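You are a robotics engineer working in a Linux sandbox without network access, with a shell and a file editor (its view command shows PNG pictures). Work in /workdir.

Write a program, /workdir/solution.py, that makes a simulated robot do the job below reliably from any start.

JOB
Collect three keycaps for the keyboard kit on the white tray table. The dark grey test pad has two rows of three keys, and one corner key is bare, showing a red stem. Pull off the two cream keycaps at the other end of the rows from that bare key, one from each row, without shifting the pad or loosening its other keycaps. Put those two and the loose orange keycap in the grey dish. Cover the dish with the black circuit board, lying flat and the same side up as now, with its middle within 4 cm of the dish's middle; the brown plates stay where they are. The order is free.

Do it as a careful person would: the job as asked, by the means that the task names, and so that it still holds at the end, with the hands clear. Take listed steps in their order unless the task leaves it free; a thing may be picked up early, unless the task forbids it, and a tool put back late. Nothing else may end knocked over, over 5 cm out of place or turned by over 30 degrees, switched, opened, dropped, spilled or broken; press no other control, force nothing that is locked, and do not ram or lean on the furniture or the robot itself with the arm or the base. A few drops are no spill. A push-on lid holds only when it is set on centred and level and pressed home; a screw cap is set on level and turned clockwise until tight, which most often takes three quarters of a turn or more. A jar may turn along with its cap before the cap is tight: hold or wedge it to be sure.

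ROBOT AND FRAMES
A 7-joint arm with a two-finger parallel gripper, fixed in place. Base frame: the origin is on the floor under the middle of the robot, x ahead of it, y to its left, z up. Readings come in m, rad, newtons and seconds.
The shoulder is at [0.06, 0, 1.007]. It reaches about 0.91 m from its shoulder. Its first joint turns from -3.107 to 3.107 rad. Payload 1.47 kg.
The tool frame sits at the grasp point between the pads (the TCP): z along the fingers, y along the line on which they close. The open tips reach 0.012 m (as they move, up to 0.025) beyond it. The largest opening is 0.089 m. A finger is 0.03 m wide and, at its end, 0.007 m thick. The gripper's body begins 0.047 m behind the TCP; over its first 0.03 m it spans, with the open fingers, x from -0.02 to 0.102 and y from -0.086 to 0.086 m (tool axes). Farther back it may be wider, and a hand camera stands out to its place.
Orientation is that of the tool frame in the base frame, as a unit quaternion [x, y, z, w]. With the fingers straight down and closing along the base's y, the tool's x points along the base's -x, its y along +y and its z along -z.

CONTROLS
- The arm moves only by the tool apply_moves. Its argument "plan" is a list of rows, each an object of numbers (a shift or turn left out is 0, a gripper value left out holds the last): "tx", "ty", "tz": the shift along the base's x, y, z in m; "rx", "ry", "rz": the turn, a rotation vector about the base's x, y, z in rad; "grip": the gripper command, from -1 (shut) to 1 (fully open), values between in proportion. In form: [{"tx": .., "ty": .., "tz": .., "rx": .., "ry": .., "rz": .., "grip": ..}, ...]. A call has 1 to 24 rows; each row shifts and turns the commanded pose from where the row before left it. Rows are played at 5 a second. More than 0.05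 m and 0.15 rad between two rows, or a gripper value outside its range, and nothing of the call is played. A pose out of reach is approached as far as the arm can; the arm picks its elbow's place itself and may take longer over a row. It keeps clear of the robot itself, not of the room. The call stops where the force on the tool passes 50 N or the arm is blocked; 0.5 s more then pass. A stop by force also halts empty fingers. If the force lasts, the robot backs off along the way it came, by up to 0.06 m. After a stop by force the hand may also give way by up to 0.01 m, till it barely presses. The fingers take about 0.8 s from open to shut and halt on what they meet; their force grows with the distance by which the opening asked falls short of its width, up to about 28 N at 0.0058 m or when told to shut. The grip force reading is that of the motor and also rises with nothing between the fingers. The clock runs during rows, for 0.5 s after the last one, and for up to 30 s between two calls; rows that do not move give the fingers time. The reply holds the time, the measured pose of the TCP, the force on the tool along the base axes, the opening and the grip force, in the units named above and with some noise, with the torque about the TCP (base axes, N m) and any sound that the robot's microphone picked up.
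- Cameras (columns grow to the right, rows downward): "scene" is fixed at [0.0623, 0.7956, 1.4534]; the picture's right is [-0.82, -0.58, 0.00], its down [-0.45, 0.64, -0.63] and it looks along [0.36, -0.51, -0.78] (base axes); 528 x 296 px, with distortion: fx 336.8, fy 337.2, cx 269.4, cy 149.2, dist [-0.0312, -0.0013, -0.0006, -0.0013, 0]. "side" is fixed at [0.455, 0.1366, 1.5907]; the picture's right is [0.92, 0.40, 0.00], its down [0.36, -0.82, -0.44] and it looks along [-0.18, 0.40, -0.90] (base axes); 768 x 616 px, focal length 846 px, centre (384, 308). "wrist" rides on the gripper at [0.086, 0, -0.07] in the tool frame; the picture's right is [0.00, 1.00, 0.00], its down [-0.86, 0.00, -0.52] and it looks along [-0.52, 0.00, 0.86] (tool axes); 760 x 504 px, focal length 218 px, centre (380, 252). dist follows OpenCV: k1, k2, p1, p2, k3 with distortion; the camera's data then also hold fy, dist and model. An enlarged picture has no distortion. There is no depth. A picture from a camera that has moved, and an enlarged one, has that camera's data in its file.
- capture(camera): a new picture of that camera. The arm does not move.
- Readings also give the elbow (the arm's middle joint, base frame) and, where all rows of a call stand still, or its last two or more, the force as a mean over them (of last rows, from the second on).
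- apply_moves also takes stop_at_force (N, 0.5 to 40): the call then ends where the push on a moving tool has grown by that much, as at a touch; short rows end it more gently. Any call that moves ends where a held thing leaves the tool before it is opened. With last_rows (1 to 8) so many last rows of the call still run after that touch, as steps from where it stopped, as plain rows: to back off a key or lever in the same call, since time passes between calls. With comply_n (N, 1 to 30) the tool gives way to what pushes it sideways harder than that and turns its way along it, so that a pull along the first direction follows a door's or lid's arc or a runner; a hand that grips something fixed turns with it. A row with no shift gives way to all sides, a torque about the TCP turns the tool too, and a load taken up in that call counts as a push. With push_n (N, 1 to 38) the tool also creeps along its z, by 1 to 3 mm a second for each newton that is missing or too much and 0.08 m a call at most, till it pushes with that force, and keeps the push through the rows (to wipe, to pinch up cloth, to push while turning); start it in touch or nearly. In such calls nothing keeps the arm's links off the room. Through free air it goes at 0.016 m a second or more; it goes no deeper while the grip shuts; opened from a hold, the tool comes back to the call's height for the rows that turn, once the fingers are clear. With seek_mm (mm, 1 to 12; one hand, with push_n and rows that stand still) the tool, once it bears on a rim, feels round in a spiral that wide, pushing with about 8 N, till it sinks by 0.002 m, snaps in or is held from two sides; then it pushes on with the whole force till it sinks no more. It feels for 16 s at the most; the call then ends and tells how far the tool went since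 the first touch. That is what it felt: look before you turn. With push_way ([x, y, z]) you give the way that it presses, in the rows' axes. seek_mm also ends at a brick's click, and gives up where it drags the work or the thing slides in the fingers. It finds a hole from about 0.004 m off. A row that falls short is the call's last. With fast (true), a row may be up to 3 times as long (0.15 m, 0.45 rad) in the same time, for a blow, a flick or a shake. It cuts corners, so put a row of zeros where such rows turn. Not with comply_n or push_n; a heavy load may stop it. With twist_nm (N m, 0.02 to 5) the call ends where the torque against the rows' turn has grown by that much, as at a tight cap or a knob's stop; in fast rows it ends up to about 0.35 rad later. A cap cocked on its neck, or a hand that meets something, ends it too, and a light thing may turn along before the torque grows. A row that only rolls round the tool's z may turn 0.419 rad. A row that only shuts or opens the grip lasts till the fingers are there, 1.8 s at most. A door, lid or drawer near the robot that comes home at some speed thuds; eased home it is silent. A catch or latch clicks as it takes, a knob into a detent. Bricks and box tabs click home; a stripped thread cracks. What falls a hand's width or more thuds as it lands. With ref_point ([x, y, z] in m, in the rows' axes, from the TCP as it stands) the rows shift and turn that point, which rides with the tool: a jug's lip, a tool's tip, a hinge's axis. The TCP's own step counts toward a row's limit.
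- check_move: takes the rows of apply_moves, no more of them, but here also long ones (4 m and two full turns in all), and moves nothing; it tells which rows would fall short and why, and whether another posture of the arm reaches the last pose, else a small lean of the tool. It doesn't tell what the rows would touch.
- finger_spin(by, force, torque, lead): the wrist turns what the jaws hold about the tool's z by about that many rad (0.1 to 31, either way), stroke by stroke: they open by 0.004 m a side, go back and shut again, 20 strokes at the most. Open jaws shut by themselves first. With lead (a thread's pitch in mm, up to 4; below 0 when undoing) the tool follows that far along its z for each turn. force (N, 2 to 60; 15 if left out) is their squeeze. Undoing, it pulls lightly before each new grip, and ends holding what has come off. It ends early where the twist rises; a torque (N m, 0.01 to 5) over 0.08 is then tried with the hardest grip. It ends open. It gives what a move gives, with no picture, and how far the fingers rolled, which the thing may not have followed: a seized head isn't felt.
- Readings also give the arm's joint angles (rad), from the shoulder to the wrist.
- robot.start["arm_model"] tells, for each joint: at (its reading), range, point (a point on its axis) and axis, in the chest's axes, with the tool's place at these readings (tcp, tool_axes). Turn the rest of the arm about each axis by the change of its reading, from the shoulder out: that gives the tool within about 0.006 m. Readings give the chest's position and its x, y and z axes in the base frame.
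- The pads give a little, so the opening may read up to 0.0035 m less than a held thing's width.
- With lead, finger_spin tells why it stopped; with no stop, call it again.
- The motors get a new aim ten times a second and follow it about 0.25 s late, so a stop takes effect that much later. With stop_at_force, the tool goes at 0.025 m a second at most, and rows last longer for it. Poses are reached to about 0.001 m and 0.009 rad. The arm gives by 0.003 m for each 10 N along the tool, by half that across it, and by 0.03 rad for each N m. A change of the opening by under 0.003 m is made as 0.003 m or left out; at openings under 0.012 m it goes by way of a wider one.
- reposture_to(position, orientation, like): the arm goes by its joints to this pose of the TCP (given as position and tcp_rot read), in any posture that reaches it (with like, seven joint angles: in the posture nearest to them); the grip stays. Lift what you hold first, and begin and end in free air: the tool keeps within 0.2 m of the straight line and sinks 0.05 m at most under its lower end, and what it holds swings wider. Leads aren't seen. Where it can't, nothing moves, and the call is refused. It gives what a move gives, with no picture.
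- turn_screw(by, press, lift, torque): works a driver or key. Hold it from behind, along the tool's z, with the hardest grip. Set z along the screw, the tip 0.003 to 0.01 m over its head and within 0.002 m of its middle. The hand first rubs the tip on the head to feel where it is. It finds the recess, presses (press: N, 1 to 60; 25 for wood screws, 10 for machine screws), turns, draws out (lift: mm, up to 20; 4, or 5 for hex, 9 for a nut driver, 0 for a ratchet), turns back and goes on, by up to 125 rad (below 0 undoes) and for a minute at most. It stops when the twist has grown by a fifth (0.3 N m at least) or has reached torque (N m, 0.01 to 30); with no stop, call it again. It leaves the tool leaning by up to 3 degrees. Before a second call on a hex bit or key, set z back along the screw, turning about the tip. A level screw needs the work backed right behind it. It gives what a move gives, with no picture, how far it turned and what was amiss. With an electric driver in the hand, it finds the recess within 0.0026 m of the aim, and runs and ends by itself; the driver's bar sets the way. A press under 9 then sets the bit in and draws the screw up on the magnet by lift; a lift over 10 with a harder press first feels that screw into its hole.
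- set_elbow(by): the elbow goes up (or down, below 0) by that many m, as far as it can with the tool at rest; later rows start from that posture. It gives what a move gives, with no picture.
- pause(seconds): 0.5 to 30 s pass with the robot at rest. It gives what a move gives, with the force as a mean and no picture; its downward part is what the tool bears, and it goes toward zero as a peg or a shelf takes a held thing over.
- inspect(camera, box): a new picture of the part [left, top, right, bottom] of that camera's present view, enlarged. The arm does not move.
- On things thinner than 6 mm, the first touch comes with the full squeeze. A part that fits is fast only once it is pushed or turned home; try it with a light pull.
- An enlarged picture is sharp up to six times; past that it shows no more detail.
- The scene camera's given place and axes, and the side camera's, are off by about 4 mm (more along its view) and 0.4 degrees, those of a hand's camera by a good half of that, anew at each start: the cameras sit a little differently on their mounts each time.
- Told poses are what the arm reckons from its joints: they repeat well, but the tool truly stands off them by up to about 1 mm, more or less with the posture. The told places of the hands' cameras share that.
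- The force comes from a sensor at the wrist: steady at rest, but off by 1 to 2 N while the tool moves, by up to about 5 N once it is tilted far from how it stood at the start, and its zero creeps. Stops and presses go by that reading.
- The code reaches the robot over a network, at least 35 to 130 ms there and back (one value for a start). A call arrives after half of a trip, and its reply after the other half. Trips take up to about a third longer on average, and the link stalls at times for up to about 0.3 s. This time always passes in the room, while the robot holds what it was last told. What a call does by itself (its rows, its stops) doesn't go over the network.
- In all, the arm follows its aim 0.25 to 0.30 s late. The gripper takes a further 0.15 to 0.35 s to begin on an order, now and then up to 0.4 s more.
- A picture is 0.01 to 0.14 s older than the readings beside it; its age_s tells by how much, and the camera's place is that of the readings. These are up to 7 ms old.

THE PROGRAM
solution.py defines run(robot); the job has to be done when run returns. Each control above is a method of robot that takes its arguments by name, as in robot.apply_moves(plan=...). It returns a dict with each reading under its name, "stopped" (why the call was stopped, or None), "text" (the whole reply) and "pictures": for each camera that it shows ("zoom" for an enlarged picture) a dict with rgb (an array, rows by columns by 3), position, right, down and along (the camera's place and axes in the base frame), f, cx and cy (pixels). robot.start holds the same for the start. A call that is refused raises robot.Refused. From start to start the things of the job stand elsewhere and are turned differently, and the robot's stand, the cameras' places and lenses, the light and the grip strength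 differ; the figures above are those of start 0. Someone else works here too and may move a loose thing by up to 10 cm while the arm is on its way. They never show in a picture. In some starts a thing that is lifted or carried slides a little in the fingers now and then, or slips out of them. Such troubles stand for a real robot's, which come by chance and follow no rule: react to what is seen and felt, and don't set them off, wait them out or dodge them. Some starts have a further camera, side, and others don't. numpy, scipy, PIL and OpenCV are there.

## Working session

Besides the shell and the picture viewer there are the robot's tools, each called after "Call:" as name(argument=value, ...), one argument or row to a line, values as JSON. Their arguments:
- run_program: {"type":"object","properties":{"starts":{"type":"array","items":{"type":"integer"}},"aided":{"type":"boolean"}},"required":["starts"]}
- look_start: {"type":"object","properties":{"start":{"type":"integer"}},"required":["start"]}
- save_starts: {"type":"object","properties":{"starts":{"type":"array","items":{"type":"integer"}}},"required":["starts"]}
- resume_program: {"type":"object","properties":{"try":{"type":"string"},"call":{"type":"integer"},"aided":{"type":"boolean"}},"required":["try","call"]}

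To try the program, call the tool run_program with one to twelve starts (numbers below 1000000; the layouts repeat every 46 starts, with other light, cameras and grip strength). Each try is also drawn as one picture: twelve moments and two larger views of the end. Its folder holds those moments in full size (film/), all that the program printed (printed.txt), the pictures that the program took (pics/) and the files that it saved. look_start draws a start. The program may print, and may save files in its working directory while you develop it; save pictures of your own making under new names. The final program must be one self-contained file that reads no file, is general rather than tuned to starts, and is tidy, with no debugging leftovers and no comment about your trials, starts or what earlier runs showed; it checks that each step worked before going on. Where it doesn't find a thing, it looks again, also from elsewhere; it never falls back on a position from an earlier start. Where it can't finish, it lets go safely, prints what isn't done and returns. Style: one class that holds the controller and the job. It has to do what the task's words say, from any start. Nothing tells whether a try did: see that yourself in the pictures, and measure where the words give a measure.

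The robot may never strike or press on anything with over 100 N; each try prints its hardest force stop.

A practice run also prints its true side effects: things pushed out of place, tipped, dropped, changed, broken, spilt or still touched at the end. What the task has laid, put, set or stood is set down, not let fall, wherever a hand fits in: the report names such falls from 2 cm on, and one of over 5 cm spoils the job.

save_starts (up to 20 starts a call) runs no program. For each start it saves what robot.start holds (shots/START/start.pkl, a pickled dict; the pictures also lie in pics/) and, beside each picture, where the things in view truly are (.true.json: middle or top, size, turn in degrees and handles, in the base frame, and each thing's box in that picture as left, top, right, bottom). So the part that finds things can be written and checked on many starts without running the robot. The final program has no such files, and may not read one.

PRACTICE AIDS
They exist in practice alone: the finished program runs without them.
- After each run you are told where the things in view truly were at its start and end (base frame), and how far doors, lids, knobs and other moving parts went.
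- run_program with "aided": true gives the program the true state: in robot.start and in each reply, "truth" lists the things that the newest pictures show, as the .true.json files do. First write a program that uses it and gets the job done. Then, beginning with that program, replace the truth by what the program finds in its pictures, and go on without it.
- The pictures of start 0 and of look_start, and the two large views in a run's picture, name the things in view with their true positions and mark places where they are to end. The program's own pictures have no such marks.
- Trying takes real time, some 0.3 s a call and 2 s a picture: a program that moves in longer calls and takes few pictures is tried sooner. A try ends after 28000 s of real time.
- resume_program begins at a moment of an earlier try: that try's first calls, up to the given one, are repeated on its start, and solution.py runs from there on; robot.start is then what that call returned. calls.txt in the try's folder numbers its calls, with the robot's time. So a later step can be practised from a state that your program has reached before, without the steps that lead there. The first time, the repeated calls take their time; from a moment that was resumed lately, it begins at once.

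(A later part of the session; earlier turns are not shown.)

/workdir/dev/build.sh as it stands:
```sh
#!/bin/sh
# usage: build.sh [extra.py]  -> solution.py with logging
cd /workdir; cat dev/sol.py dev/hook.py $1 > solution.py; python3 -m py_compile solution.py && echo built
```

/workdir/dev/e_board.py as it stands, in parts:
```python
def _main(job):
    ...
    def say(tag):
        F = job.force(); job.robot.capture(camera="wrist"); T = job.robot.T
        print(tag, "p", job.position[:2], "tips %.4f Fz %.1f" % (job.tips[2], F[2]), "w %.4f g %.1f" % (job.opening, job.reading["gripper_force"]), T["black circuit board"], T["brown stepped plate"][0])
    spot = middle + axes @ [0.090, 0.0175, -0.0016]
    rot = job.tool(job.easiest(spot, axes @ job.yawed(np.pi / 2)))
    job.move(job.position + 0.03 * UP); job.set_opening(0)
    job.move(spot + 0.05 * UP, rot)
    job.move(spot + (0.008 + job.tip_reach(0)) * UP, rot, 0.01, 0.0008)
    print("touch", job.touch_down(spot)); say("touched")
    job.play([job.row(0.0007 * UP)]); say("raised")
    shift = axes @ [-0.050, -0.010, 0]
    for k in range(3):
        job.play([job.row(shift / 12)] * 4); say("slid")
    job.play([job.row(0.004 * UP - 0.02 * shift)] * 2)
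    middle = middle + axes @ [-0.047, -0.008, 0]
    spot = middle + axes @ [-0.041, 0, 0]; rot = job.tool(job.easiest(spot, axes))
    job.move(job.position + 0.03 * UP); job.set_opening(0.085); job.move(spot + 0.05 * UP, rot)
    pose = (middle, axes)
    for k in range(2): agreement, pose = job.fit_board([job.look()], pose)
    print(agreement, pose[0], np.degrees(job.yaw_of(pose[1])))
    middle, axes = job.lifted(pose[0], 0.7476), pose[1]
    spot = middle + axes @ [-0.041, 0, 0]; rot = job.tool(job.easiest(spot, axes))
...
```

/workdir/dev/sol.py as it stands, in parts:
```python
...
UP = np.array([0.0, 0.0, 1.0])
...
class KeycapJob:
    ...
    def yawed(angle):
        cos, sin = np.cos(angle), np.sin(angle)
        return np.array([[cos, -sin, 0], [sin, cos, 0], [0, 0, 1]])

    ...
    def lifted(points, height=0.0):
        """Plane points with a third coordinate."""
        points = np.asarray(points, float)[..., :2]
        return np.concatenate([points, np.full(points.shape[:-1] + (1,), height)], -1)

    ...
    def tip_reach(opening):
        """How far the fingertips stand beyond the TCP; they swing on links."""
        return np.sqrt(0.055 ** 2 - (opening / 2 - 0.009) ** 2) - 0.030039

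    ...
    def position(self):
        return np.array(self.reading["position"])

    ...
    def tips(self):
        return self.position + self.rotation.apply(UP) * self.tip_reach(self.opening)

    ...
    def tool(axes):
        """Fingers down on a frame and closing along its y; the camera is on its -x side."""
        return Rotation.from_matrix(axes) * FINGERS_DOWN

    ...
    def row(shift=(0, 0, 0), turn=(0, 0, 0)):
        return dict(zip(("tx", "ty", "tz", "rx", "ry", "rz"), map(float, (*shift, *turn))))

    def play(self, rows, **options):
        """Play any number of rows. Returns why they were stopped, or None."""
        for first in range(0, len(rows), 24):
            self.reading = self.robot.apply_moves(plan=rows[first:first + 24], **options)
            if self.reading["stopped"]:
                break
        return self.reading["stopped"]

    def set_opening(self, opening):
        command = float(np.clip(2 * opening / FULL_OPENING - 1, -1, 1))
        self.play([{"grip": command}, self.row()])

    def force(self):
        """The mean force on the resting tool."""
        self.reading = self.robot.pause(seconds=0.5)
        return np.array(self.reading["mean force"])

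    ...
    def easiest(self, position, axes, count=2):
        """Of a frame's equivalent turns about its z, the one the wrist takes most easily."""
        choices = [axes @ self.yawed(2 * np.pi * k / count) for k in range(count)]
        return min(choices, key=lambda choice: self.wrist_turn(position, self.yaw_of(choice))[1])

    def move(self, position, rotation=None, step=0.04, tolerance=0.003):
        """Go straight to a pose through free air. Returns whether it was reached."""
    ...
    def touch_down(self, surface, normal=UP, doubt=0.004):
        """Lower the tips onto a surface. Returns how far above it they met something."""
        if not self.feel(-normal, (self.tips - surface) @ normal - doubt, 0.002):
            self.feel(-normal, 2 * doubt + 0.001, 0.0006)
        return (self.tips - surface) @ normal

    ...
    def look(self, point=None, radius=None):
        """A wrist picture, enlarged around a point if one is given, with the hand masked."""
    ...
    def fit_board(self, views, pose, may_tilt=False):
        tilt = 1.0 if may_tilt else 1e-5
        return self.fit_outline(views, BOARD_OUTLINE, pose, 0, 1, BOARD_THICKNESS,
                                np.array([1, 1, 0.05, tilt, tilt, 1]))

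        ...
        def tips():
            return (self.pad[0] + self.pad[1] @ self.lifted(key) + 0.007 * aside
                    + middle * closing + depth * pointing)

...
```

Call:
resume_program(
  try="023_start2",
  call=207,
  aided=true,
)

```text
start 2: the program ran to its end; ended at 370 s after 53 calls; force stops 0; side effects: none; picture: runs/027_start2/film.png
truly, at the start (base frame, m): keycap four middle [0.501, 0.415, 0.765], turned 0.0 degrees; test dish top [0.405, 0.5, 0.744], turned -90.0 degrees; keycap one middle [0.501, 0.434, 0.765], turned 0.0 degrees; orange keycap middle [0.409, 0.385, 0.744], turned -156.0 degrees; black circuit board middle [0.287, 0.518, 0.747], turned -90.0 degrees; grey test dish middle [0.405, 0.5, 0.749], turned -90.0 degrees; six-key test pad middle [0.52, 0.45, 0.751], turned 0.0 degrees; keycap five middle [0.52, 0.415, 0.765], turned 0.0 degrees; keycap two middle [0.52, 0.434, 0.765], turned 0.0 degrees; test key six middle [0.539, 0.415, 0.762], slid to -0.0 (shut 0.0, open 0.004); keycap three middle [0.539, 0.434, 0.765], turned 0.0 degrees; brown stepped plate middle [0.286, 0.516, 0.744], turned -90.0 degrees; brown stepped plate middle [0.286, 0.516, 0.741], turned -90.0 degrees; six-key test pad cord middle [0.53, 0.535, 0.766]; six-key test pad plug middle [0.52, 0.6, 0.761], turned 0.0 degrees; flat pin box middle [0.656, 0.418, 0.703], turned -110.0 degrees
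truly, at the end (base frame, m): keycap four middle [0.429, 0.525, 0.748], turned -1.0 degrees; test dish top [0.406, 0.503, 0.744], turned -91.0 degrees; keycap one middle [0.4, 0.524, 0.748], turned -1.0 degrees; orange keycap middle [0.488, 0.493, 0.76], turned -3.0 degrees; black circuit board middle [0.301, 0.475, 0.747], turned -87.0 degrees; grey test dish middle [0.406, 0.503, 0.749], turned -91.0 degrees; six-key test pad middle [0.52, 0.452, 0.751], turned -1.0 degrees; test key one middle [0.501, 0.436, 0.762], slid to -0.0 (shut 0.0, open 0.004); test key four middle [0.501, 0.417, 0.762], slid to -0.0 (shut 0.0, open 0.004); keycap two middle [0.52, 0.436, 0.765], turned -1.0 degrees; keycap five middle [0.52, 0.417, 0.765], turned -1.0 degrees; keycap three middle [0.539, 0.435, 0.765], turned -1.0 degrees; brown stepped plate middle [0.293, 0.489, 0.744], turned -90.0 degrees; brown stepped plate middle [0.293, 0.489, 0.741], turned -90.0 degrees; test key six middle [0.539, 0.416, 0.762], slid to -0.0 (shut 0.0, open 0.004); six-key test pad cord middle [0.53, 0.536, 0.767]
truly, parts that move: test key six slides from 0 (shut) to 4 (open) mm: -0 at the start, -0 to -0 on the way, -0 at the end; test key one slides from 0 (shut) to 4 (open) mm: -0 at the start, -0 to -0 on the way, -0 at the end; test key four slides from 0 (shut) to 4 (open) mm: -0 at the start, -0 to -0 on the way, -0 at the end
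touch 0.00018060221302029777
touched p [0.2648 0.6072] tips 0.7462 Fz 0.6 w 0.0000 g 21.1 ([0.287, 0.518, 0.747], -90.0, 0) [0.286, 0.516, 0.744]
raised p [0.2651 0.6072] tips 0.7473 Fz 0.2 w 0.0000 g 21.2 ([0.287, 0.518, 0.747], -90.0, 0) [0.286, 0.516, 0.744]
slid p [0.2685 0.5908] tips 0.7475 Fz 0.6 w 0.0000 g 21.3 ([0.289, 0.506, 0.747], -90.0, 0) [0.286, 0.516, 0.744]
slid p [0.2731 0.5743] tips 0.7474 Fz 2.5 w 0.0000 g 21.1 ([0.296, 0.492, 0.747], -87.0, 0) [0.289, 0.507, 0.744]
slid p [0.2772 0.5579] tips 0.7477 Fz 1.6 w 0.0000 g 21.3 ([0.3, 0.475, 0.747], -88.0, 0) [0.293, 0.489, 0.744]
0.9012345679012346 [0.30163854 0.47403548 0.74688938] 94.7903319330165
touch 0.006189652119095945
floor p [0.3052 0.4333] tips 0.7463 Fz 0.8 w 0.0857 g 0.2 ([0.3, 0.475, 0.747], -88.0, 0) [0.293, 0.489, 0.744]
grip p [0.3051 0.4335] tips 0.7480 Fz 2.8 w 0.0689 g 0.0 ([0.3, 0.475, 0.747], -88.0, 0) [0.293, 0.489, 0.744]
lifted p [0.3047 0.4334] tips 0.7660 Fz 0.1 w 0.0684 g 0.1 ([0.3, 0.475, 0.747], -88.0, 0) [0.293, 0.489, 0.744]
over p [0.4082 0.4587] tips 0.7662 Fz -0.1 w 0.0684 g 0.0 ([0.3, 0.475, 0.747], -88.0, 0) [0.293, 0.489, 0.744]
touch 0.0007815369843734432
down p [0.4083 0.4589] tips 0.7588 Fz 0.9 w 0.0689 g 0.3 ([0.3, 0.475, 0.747], -88.0, 0) [0.293, 0.489, 0.744]
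open p [0.4083 0.4589] tips 0.7654 Fz 0.2 w 0.0888 g 0.0 ([0.3, 0.475, 0.747], -88.0, 0) [0.293, 0.489, 0.744]
up p [0.4085 0.4591] tips 0.8451 Fz 0.2 w 0.0888 g 0.0 ([0.3, 0.475, 0.747], -88.0, 0) [0.293, 0.489, 0.744]
t=369 calls=51 level=0.74
```

```bash
cd /workdir; python3 - <<'E'
s=open('dev/e_board.py').read()
a=s.index('    job.play([job.row(0.0007 * UP)])'); b=s.index('    job.play([job.row(0.004 * UP - 0.02')
s=s[:a]+'''    top = job.tips[2]
    shift = axes @ [-0.050, -0.010, 0]
    job.play([job.row((top + 0.0002 - job.tips[2]) * UP)]); say("raised")
    for k in range(6):
        job.play([job.row(shift / 18 + (top + 0.0004 - job.tips[2]) * UP)] + [job.row(shift / 18)] * 2); z = job.tips[2]; say("slid %.4f" % z)
'''+s[b:]
open('dev/e_board.py','w').write(s)
E
sh dev/build.sh dev/e_board.py
```

```text
built
```

Call:
resume_program(
  try="023_start2",
  call=207,
  aided=true,
)

```text
start 2: the program ran to its end; ended at 376 s after 61 calls; force stops 0; side effects: none; picture: runs/028_start2/film.png
truly, at the start (base frame, m): keycap four middle [0.501, 0.415, 0.765], turned 0.0 degrees; test dish top [0.405, 0.5, 0.744], turned -90.0 degrees; keycap one middle [0.501, 0.434, 0.765], turned 0.0 degrees; orange keycap middle [0.409, 0.385, 0.744], turned -156.0 degrees; black circuit board middle [0.287, 0.518, 0.747], turned -90.0 degrees; grey test dish middle [0.405, 0.5, 0.749], turned -90.0 degrees; six-key test pad middle [0.52, 0.45, 0.751], turned 0.0 degrees; keycap five middle [0.52, 0.415, 0.765], turned 0.0 degrees; keycap two middle [0.52, 0.434, 0.765], turned 0.0 degrees; test key six middle [0.539, 0.415, 0.762], slid to -0.0 (shut 0.0, open 0.004); keycap three middle [0.539, 0.434, 0.765], turned 0.0 degrees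; brown stepped plate middle [0.286, 0.516, 0.744], turned -90.0 degrees; brown stepped plate middle [0.286, 0.516, 0.741], turned -90.0 degrees; six-key test pad cord middle [0.53, 0.535, 0.766]; six-key test pad plug middle [0.52, 0.6, 0.761], turned 0.0 degrees; flat pin box middle [0.656, 0.418, 0.703], turned -110.0 degrees
truly, at the end (base frame, m): keycap four middle [0.428, 0.523, 0.748], turned 0.0 degrees; test dish top [0.405, 0.5, 0.744], turned -90.0 degrees; keycap one middle [0.398, 0.521, 0.748], turned -1.0 degrees; orange keycap middle [0.488, 0.493, 0.76], turned -3.0 degrees; black circuit board middle [0.297, 0.477, 0.747], turned -89.0 degrees; grey test dish middle [0.405, 0.5, 0.749], turned -90.0 degrees; six-key test pad middle [0.52, 0.452, 0.751], turned -1.0 degrees; test key one middle [0.501, 0.436, 0.762], slid to -0.0 (shut 0.0, open 0.004); test key four middle [0.501, 0.417, 0.762], slid to -0.0 (shut 0.0, open 0.004); keycap two middle [0.52, 0.436, 0.765], turned -1.0 degrees; keycap five middle [0.52, 0.417, 0.765], turned -1.0 degrees; keycap three middle [0.539, 0.435, 0.765], turned -1.0 degrees; brown stepped plate middle [0.294, 0.491, 0.744], turned -91.0 degrees; brown stepped plate middle [0.294, 0.491, 0.741], turned -91.0 degrees; test key six middle [0.539, 0.416, 0.762], slid to -0.0 (shut 0.0, open 0.004); six-key test pad cord middle [0.53, 0.536, 0.767]
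truly, parts that move: test key six slides from 0 (shut) to 4 (open) mm: -0 at the start, -0 to -0 on the way, -0 at the end; test key one slides from 0 (shut) to 4 (open) mm: -0 at the start, -0 to -0 on the way, -0 at the end; test key four slides from 0 (shut) to 4 (open) mm: -0 at the start, -0 to -0 on the way, -0 at the end
touch 0.00018040855674894551
touched p [0.2655 0.6072] tips 0.7462 Fz 0.8 w 0.0000 g 21.1 ([0.287, 0.518, 0.747], -90.0, 0) [0.286, 0.516, 0.744]
raised p [0.2655 0.6072] tips 0.7462 Fz 0.6 w 0.0000 g 21.3 ([0.287, 0.518, 0.747], -90.0, 0) [0.286, 0.516, 0.744]
slid 0.7467 p [0.2683 0.5988] tips 0.7466 Fz 1.0 w 0.0000 g 21.2 ([0.288, 0.514, 0.747], -90.0, 0) [0.286, 0.516, 0.744]
slid 0.7473 p [0.27   0.5912] tips 0.7473 Fz 0.6 w 0.0000 g 21.0 ([0.289, 0.506, 0.747], -90.0, 0) [0.286, 0.516, 0.744]
slid 0.7475 p [0.2718 0.5821] tips 0.7474 Fz 2.7 w 0.0000 g 21.3 ([0.292, 0.501, 0.747], -89.0, 0) [0.288, 0.515, 0.744]
slid 0.7478 p [0.2737 0.574 ] tips 0.7478 Fz 4.0 w 0.0000 g 21.4 ([0.295, 0.493, 0.747], -89.0, 0) [0.289, 0.508, 0.744]
slid 0.7476 p [0.2761 0.5669] tips 0.7476 Fz 4.3 w 0.0000 g 20.9 ([0.297, 0.486, 0.747], -89.0, 0) [0.291, 0.501, 0.744]
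slid 0.7474 p [0.2786 0.5582] tips 0.7474 Fz 5.2 w 0.0000 g 20.8 ([0.299, 0.478, 0.747], -89.0, 0) [0.294, 0.492, 0.744]
0.9285714285714286 [0.29675811 0.47758757 0.74593782] 93.42760366281189
touch 0.0061678442253058074
floor p [0.299  0.4374] tips 0.7462 Fz 1.0 w 0.0859 g 0.7 ([0.299, 0.476, 0.747], -89.0, 0) [0.294, 0.492, 0.744]
grip p [0.2991 0.4379] tips 0.7479 Fz 3.8 w 0.0684 g 0.1 ([0.299, 0.476, 0.747], -89.0, 0) [0.294, 0.492, 0.744]
lifted p [0.2993 0.4369] tips 0.7658 Fz 0.2 w 0.0679 g 0.1 ([0.297, 0.477, 0.747], -89.0, 0) [0.294, 0.492, 0.744]
over p [0.4072 0.4588] tips 0.7657 Fz 0.2 w 0.0679 g 0.1 ([0.297, 0.477, 0.747], -89.0, 0) [0.294, 0.492, 0.744]
touch 0.0006518205314106629
down p [0.4075 0.4589] tips 0.7587 Fz 1.1 w 0.0684 g 0.1 ([0.297, 0.477, 0.747], -89.0, 0) [0.294, 0.492, 0.744]
open p [0.4075 0.4589] tips 0.7654 Fz 0.3 w 0.0888 g 0.1 ([0.297, 0.477, 0.747], -89.0, 0) [0.294, 0.492, 0.744]
up p [0.4072 0.4589] tips 0.8448 Fz 0.2 w 0.0888 g 0.1 ([0.297, 0.477, 0.747], -89.0, 0) [0.294, 0.492, 0.744]
t=376 calls=59 level=0.74
```

```bash
cd /workdir; cat > dev/e_z.py <<'E'
def _main(job):
    job.level = 0.74
    middle, axes = np.array([0.2864, 0.5178, 0.7476]), job.yawed(np.radians(92.3))
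    spot = middle + axes @ [0.090, 0.0175, -0.0016]
    rot = job.tool(job.easiest(spot, axes @ job.yawed(np.pi / 2)))
    job.move(job.position + 0.03 * UP); job.set_opening(0)
    job.move(spot + 0.05 * UP, rot)
    shift = axes @ [-0.050, -0.010, 0]
    for n, rows in ((20, 1), (6, 3), (3, 8)):
        job.move(spot + (0.018 + job.tip_reach(0)) * UP, rot, 0.01, 0.0008)
        job.play([job.row(-0.001 * UP)] * 8); z0 = job.position[2]; out = []
        for k in range(n):
            job.play([job.row(shift / n / rows)] * rows); out.append(round((job.position[2] - z0) * 1e4))
        print(n, out)
    out = []
    for d in (2, 2, 2, 2, 2, -2, -2, -2, -2, -2, 4, 4, -4, -4, 7, -7):
        z0 = job.position[2]; job.play([job.row(d * 1e-4 * UP)]); out.append((d, round((job.position[2] - z0) * 1e4)))
    print(out)
E
sh dev/build.sh dev/e_z.py
```

```text
built
```

Call:
resume_program(
  try="023_start2",
  call=207,
)

```text
start 2: the program ran to its end; ended at 373 s after 56 calls; force stops 0; side effects: none; picture: runs/029_start2/film.png
truly, at the start (base frame, m): keycap four middle [0.501, 0.415, 0.765], turned 0.0 degrees; test dish top [0.405, 0.5, 0.744], turned -90.0 degrees; keycap one middle [0.501, 0.434, 0.765], turned 0.0 degrees; orange keycap middle [0.409, 0.385, 0.744], turned -156.0 degrees; black circuit board middle [0.287, 0.518, 0.747], turned -90.0 degrees; grey test dish middle [0.405, 0.5, 0.749], turned -90.0 degrees; six-key test pad middle [0.52, 0.45, 0.751], turned 0.0 degrees; keycap five middle [0.52, 0.415, 0.765], turned 0.0 degrees; keycap two middle [0.52, 0.434, 0.765], turned 0.0 degrees; test key six middle [0.539, 0.415, 0.762], slid to -0.0 (shut 0.0, open 0.004); keycap three middle [0.539, 0.434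, 0.765], turned 0.0 degrees; brown stepped plate middle [0.286, 0.516, 0.744], turned -90.0 degrees; brown stepped plate middle [0.286, 0.516, 0.741], turned -90.0 degrees; six-key test pad cord middle [0.53, 0.535, 0.766]; six-key test pad plug middle [0.52, 0.6, 0.761], turned 0.0 degrees; flat pin box middle [0.656, 0.418, 0.703], turned -110.0 degrees
truly, at the end (base frame, m): keycap four middle [0.428, 0.523, 0.748], turned 0.0 degrees; test dish top [0.405, 0.5, 0.744], turned -90.0 degrees; keycap one middle [0.398, 0.521, 0.748], turned -1.0 degrees; orange keycap middle [0.488, 0.493, 0.76], turned -3.0 degrees; black circuit board middle [0.287, 0.518, 0.747], turned -90.0 degrees; grey test dish middle [0.405, 0.5, 0.749], turned -90.0 degrees; six-key test pad middle [0.52, 0.452, 0.751], turned -1.0 degrees; brown stepped plate middle [0.286, 0.516, 0.744], turned -90.0 degrees; brown stepped plate middle [0.286, 0.516, 0.741], turned -90.0 degrees; narrow red and cream diode strip middle [0.284, 0.655, 0.742], turned -177.0 degrees; audio jack middle [0.243, 0.657, 0.743], turned -97.0 degrees; reset switch middle [0.235, 0.665, 0.743], turned -114.0 degrees; wide clear parts bag middle [0.286, 0.683, 0.743]; brass standoff middle [0.242, 0.679, 0.742], turned -85.0 degrees; short light strip middle [0.232, 0.682, 0.741], turned -89.0 degrees; 12-way socket strip middle [0.235, 0.687, 0.742], turned -89.0 degrees
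truly, parts that move: test key six slides from 0 (shut) to 4 (open) mm: -0 at the start, -0 to -0 on the way, -0 at the end
20 [-4, -3, -5, 1, -3, -5, 0, -3, -1, -2, -4, -1, 3, 0, -1, -2, 0, 2, 1, 3]
6 [7, -2, -4, 2, 4, -4]
3 [-3, -7, -11]
[(2, 1), (2, 13), (2, -2), (2, 1), (2, 0), (-2, 0), (-2, 0), (-2, 0), (-2, 0), (-2, -13), (4, 14), (4, -2), (-4, 0), (-4, 0), (7, 0), (-7, 0)]
t=373 calls=54 level=0.74
```

```bash
cd /workdir; cat > dev/e_board.py <<'E'
def _main(job):
    job.level = 0.74
    middle, axes = np.array([0.2864, 0.5178, 0.7476]), job.yawed(np.radians(92.3))
    def say(tag):
        F = job.force(); job.robot.capture(camera="wrist"); T = job.robot.T
        print(tag, "tips %.4f Fz %.1f My %.2f" % (job.tips[2], F[2], job.reading["wrist_torque"][1]), "w %.4f g %.1f" % (job.opening, job.reading["gripper_force"]), T["black circuit board"], T["brown stepped plate"][0][0])
    for side, tilt, press in TRIES:
        deep = side * axes[:, 1]; tilt = np.radians(tilt)
        spot = middle + 0.002 * deep
        rot = Rotation.from_rotvec(tilt * np.cross(UP, deep)) * job.tool(job.easiest(spot, axes))
        job.set_opening(0.085)
        surface = spot - (0.0016 + 0.042 * np.tan(tilt)) * UP
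        job.move(surface + 0.007 * UP - job.tip_reach(0.085) * rot.apply(UP), rot, 0.01, 0.0006)
        e = job.touch_down(surface, doubt=0.003); print("---", side, np.degrees(tilt), press, "touch %.4f" % e)
        job.play([job.row(-press * UP)])
        job.set_opening(0.068); say("grip")
        if job.opening > 0.074:
            job.play([job.row(0.003 * UP)] * 6); job.play([job.row(0.01 * deep), job.row(-0.01 * deep)] * 4); say("lifted")
            job.touch_down(job.tips - 0.015 * UP, doubt=0.005)
        job.set_opening(0.085); job.play([job.row(0.005 * UP)] * 3)
        for k in range(2): agreement, pose = job.fit_board([job.look()], (middle, axes))
        middle = job.lifted(pose[0], 0.7476); axes = pose[1]
TRIES = [(1, 2, 0), (1, 2, 0), (-1, 2, 0), (-1, 2, 0), (1, 3, 0.001), (-1, 3, 0.001)]
E
sh dev/build.sh dev/e_board.py
```

```text
built
```

Call:
resume_program(
  try="023_start2",
  call=207,
  aided=true,
)

```text
start 2: the program ran to its end; ended at 435 s after 104 calls; force stops 0; side effects: none; picture: runs/030_start2/film.png
truly, at the start (base frame, m): keycap four middle [0.501, 0.415, 0.765], turned 0.0 degrees; test dish top [0.405, 0.5, 0.744], turned -90.0 degrees; keycap one middle [0.501, 0.434, 0.765], turned 0.0 degrees; orange keycap middle [0.409, 0.385, 0.744], turned -156.0 degrees; black circuit board middle [0.287, 0.518, 0.747], turned -90.0 degrees; grey test dish middle [0.405, 0.5, 0.749], turned -90.0 degrees; six-key test pad middle [0.52, 0.45, 0.751], turned 0.0 degrees; keycap five middle [0.52, 0.415, 0.765], turned 0.0 degrees; keycap two middle [0.52, 0.434, 0.765], turned 0.0 degrees; test key six middle [0.539, 0.415, 0.762], slid to -0.0 (shut 0.0, open 0.004); keycap three middle [0.539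, 0.434, 0.765], turned 0.0 degrees; brown stepped plate middle [0.286, 0.516, 0.744], turned -90.0 degrees; brown stepped plate middle [0.286, 0.516, 0.741], turned -90.0 degrees; six-key test pad cord middle [0.53, 0.535, 0.766]; six-key test pad plug middle [0.52, 0.6, 0.761], turned 0.0 degrees; flat pin box middle [0.656, 0.418, 0.703], turned -110.0 degrees
truly, at the end (base frame, m): keycap four middle [0.428, 0.523, 0.748], turned 0.0 degrees; test dish top [0.405, 0.5, 0.744], turned -90.0 degrees; keycap one middle [0.398, 0.521, 0.748], turned -1.0 degrees; orange keycap middle [0.488, 0.493, 0.76], turned -3.0 degrees; black circuit board middle [0.287, 0.521, 0.747], turned -87.0 degrees; grey test dish middle [0.405, 0.5, 0.749], turned -90.0 degrees; six-key test pad middle [0.52, 0.452, 0.751], turned -1.0 degrees; brown stepped plate middle [0.29, 0.524, 0.744], turned -87.0 degrees; brown stepped plate middle [0.288, 0.524, 0.741], turned -87.0 degrees; narrow red and cream diode strip middle [0.284, 0.655, 0.742], turned -177.0 degrees; audio jack middle [0.243, 0.657, 0.743], turned -97.0 degrees; reset switch middle [0.235, 0.665, 0.743], turned -114.0 degrees; wide clear parts bag middle [0.286, 0.683, 0.743]; brass standoff middle [0.242, 0.679, 0.742], turned -85.0 degrees; 12-way socket strip middle [0.235, 0.687, 0.742], turned -89.0 degrees; 12-way socket strip middle [0.248, 0.692, 0.742], turned -83.0 degrees
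truly, parts that move: test key six slides from 0 (shut) to 4 (open) mm: -0 at the start, -0 to -0 on the way, -0 at the end
--- 1 2.0 0 touch -0.0015
grip tips 0.7448 Fz 6.4 My -0.20 w 0.0761 g 19.6 ([0.286, 0.52, 0.747], -90.0, 1) 0.291
lifted tips 0.7583 Fz -0.2 My 0.04 w 0.0761 g 17.2 ([0.285, 0.517, 0.76], -90.0, 2) 0.291
--- 1 2.0 0 touch 0.0001
grip tips 0.7449 Fz 5.8 My -0.04 w 0.0763 g 19.4 ([0.286, 0.518, 0.748], -90.0, 1) 0.291
lifted tips 0.7598 Fz -0.0 My 0.15 w 0.0763 g 19.3 ([0.286, 0.517, 0.761], -90.0, 0) 0.291
--- -1 2.0 0 touch 0.0030
grip tips 0.7470 Fz 6.9 My 0.00 w 0.0689 g 1.7 ([0.288, 0.519, 0.747], -88.0, 0) 0.286
--- -1 2.0 0 touch 0.0003
grip tips 0.7480 Fz 0.3 My 0.06 w 0.0679 g 0.1 ([0.283, 0.521, 0.747], -87.0, 0) 0.283
--- 1 3.0000000000000004 0.001 touch -0.0010
grip tips 0.7439 Fz 7.1 My -0.16 w 0.0763 g 19.4 ([0.285, 0.524, 0.747], -87.0, 0) 0.289
lifted tips 0.7567 Fz 0.0 My 0.12 w 0.0763 g 16.7 ([0.284, 0.521, 0.76], -87.0, 1) 0.289
--- -1 3.0000000000000004 0.001 touch -0.0007
grip tips 0.7432 Fz 4.2 My -0.11 w 0.0840 g 28.0 ([0.287, 0.522, 0.747], -87.0, 0) 0.289
lifted tips 0.7595 Fz -0.8 My 0.14 w 0.0840 g 28.1 ([0.287, 0.521, 0.763], -87.0, 0) 0.289
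t=434 calls=102 level=0.74
```

```bash
cd /workdir; sed -i 's/job.tool(job.easiest(spot, axes))/job.tool(axes @ job.yawed(flip))/; s/for side, tilt, press in TRIES/for side, tilt, press, flip in TRIES/; s/^TRIES = .*/TRIES = [(-1, 2, 0, np.pi), (1, 2, 0, np.pi), (1, 2, 0, np.pi), (-1, 2, 0, np.pi), (-1, 4, 0, np.pi)]/; s/^        job.set_opening(0.085)$/        job.set_opening(0.083); job.move(spot + 0.06 * UP); job.move(spot + 0.06 * UP, rot)/; s/job.tip_reach(0.085)/job.tip_reach(0.083)/; s/spot = middle + 0.002 \* deep/spot = middle + 0.002 * deep/' dev/e_board.py; sh dev/build.sh dev/e_board.py
```

```text
built
```

Call:
resume_program(
  try="023_start2",
  call=207,
  aided=true,
)

```text
start 2: the program ran to its end; ended at 412 s after 86 calls; force stops 0; side effects: none; picture: runs/031_start2/film.png
truly, at the start (base frame, m): keycap four middle [0.501, 0.415, 0.765], turned 0.0 degrees; test dish top [0.405, 0.5, 0.744], turned -90.0 degrees; keycap one middle [0.501, 0.434, 0.765], turned 0.0 degrees; orange keycap middle [0.409, 0.385, 0.744], turned -156.0 degrees; black circuit board middle [0.287, 0.518, 0.747], turned -90.0 degrees; grey test dish middle [0.405, 0.5, 0.749], turned -90.0 degrees; six-key test pad middle [0.52, 0.45, 0.751], turned 0.0 degrees; keycap five middle [0.52, 0.415, 0.765], turned 0.0 degrees; keycap two middle [0.52, 0.434, 0.765], turned 0.0 degrees; test key six middle [0.539, 0.415, 0.762], slid to -0.0 (shut 0.0, open 0.004); keycap three middle [0.539, 0.434, 0.765], turned 0.0 degrees; brown stepped plate middle [0.286, 0.516, 0.744], turned -90.0 degrees; brown stepped plate middle [0.286, 0.516, 0.741], turned -90.0 degrees; six-key test pad cord middle [0.53, 0.535, 0.766]; six-key test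 pad plug middle [0.52, 0.6, 0.761], turned 0.0 degrees; flat pin box middle [0.656, 0.418, 0.703], turned -110.0 degrees
truly, at the end (base frame, m): keycap four middle [0.428, 0.523, 0.748], turned 0.0 degrees; test dish top [0.405, 0.5, 0.744], turned -90.0 degrees; keycap one middle [0.398, 0.521, 0.748], turned -1.0 degrees; orange keycap middle [0.488, 0.493, 0.76], turned -3.0 degrees; black circuit board middle [0.277, 0.523, 0.747], turned -91.0 degrees; grey test dish middle [0.405, 0.5, 0.749], turned -90.0 degrees; six-key test pad middle [0.52, 0.452, 0.751], turned -1.0 degrees; brown stepped plate middle [0.274, 0.523, 0.744], turned -91.0 degrees; brown stepped plate middle [0.276, 0.52, 0.741], turned -92.0 degrees; narrow red and cream diode strip middle [0.284, 0.655, 0.742], turned -177.0 degrees; audio jack middle [0.243, 0.657, 0.743], turned -97.0 degrees; reset switch middle [0.235, 0.665, 0.743], turned -114.0 degrees; wide clear parts bag middle [0.286, 0.683, 0.743]; brass standoff middle [0.242, 0.679, 0.742], turned -85.0 degrees; 12-way socket strip middle [0.235, 0.687, 0.742], turned -89.0 degrees; 12-way socket strip middle [0.248, 0.692, 0.742], turned -83.0 degrees
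truly, parts that move: test key six slides from 0 (shut) to 4 (open) mm: -0 at the start, -0 to -0 on the way, -0 at the end
--- -1 2.0 0 touch 0.0001
grip tips 0.7458 Fz 2.4 My 0.16 w 0.0689 g 0.6 ([0.284, 0.519, 0.747], -90.0, 0) 0.281
--- 1 2.0 0 touch -0.0002
grip tips 0.7449 Fz 6.8 My -0.19 w 0.0763 g 20.6 ([0.279, 0.519, 0.747], -89.0, 0) 0.284
lifted tips 0.7589 Fz -0.2 My 0.08 w 0.0763 g 20.1 ([0.279, 0.518, 0.761], -90.0, 0) 0.284
--- 1 2.0 0 touch 0.0003
grip tips 0.7451 Fz 3.8 My -0.04 w 0.0761 g 19.1 ([0.281, 0.52, 0.747], -90.0, 0) 0.286
lifted tips 0.7599 Fz 0.2 My 0.10 w 0.0761 g 19.7 ([0.28, 0.519, 0.762], -89.0, 0) 0.286
--- -1 2.0 0 touch 0.0032
grip tips 0.7470 Fz 5.1 My -0.03 w 0.0689 g 1.6 ([0.276, 0.521, 0.747], -91.0, 0) 0.28
--- -1 4.0 0 touch 0.0018
grip tips 0.7454 Fz 0.2 My 0.10 w 0.0689 g 0.0 ([0.277, 0.523, 0.747], -91.0, 0) 0.274
t=411 calls=84 level=0.74
```

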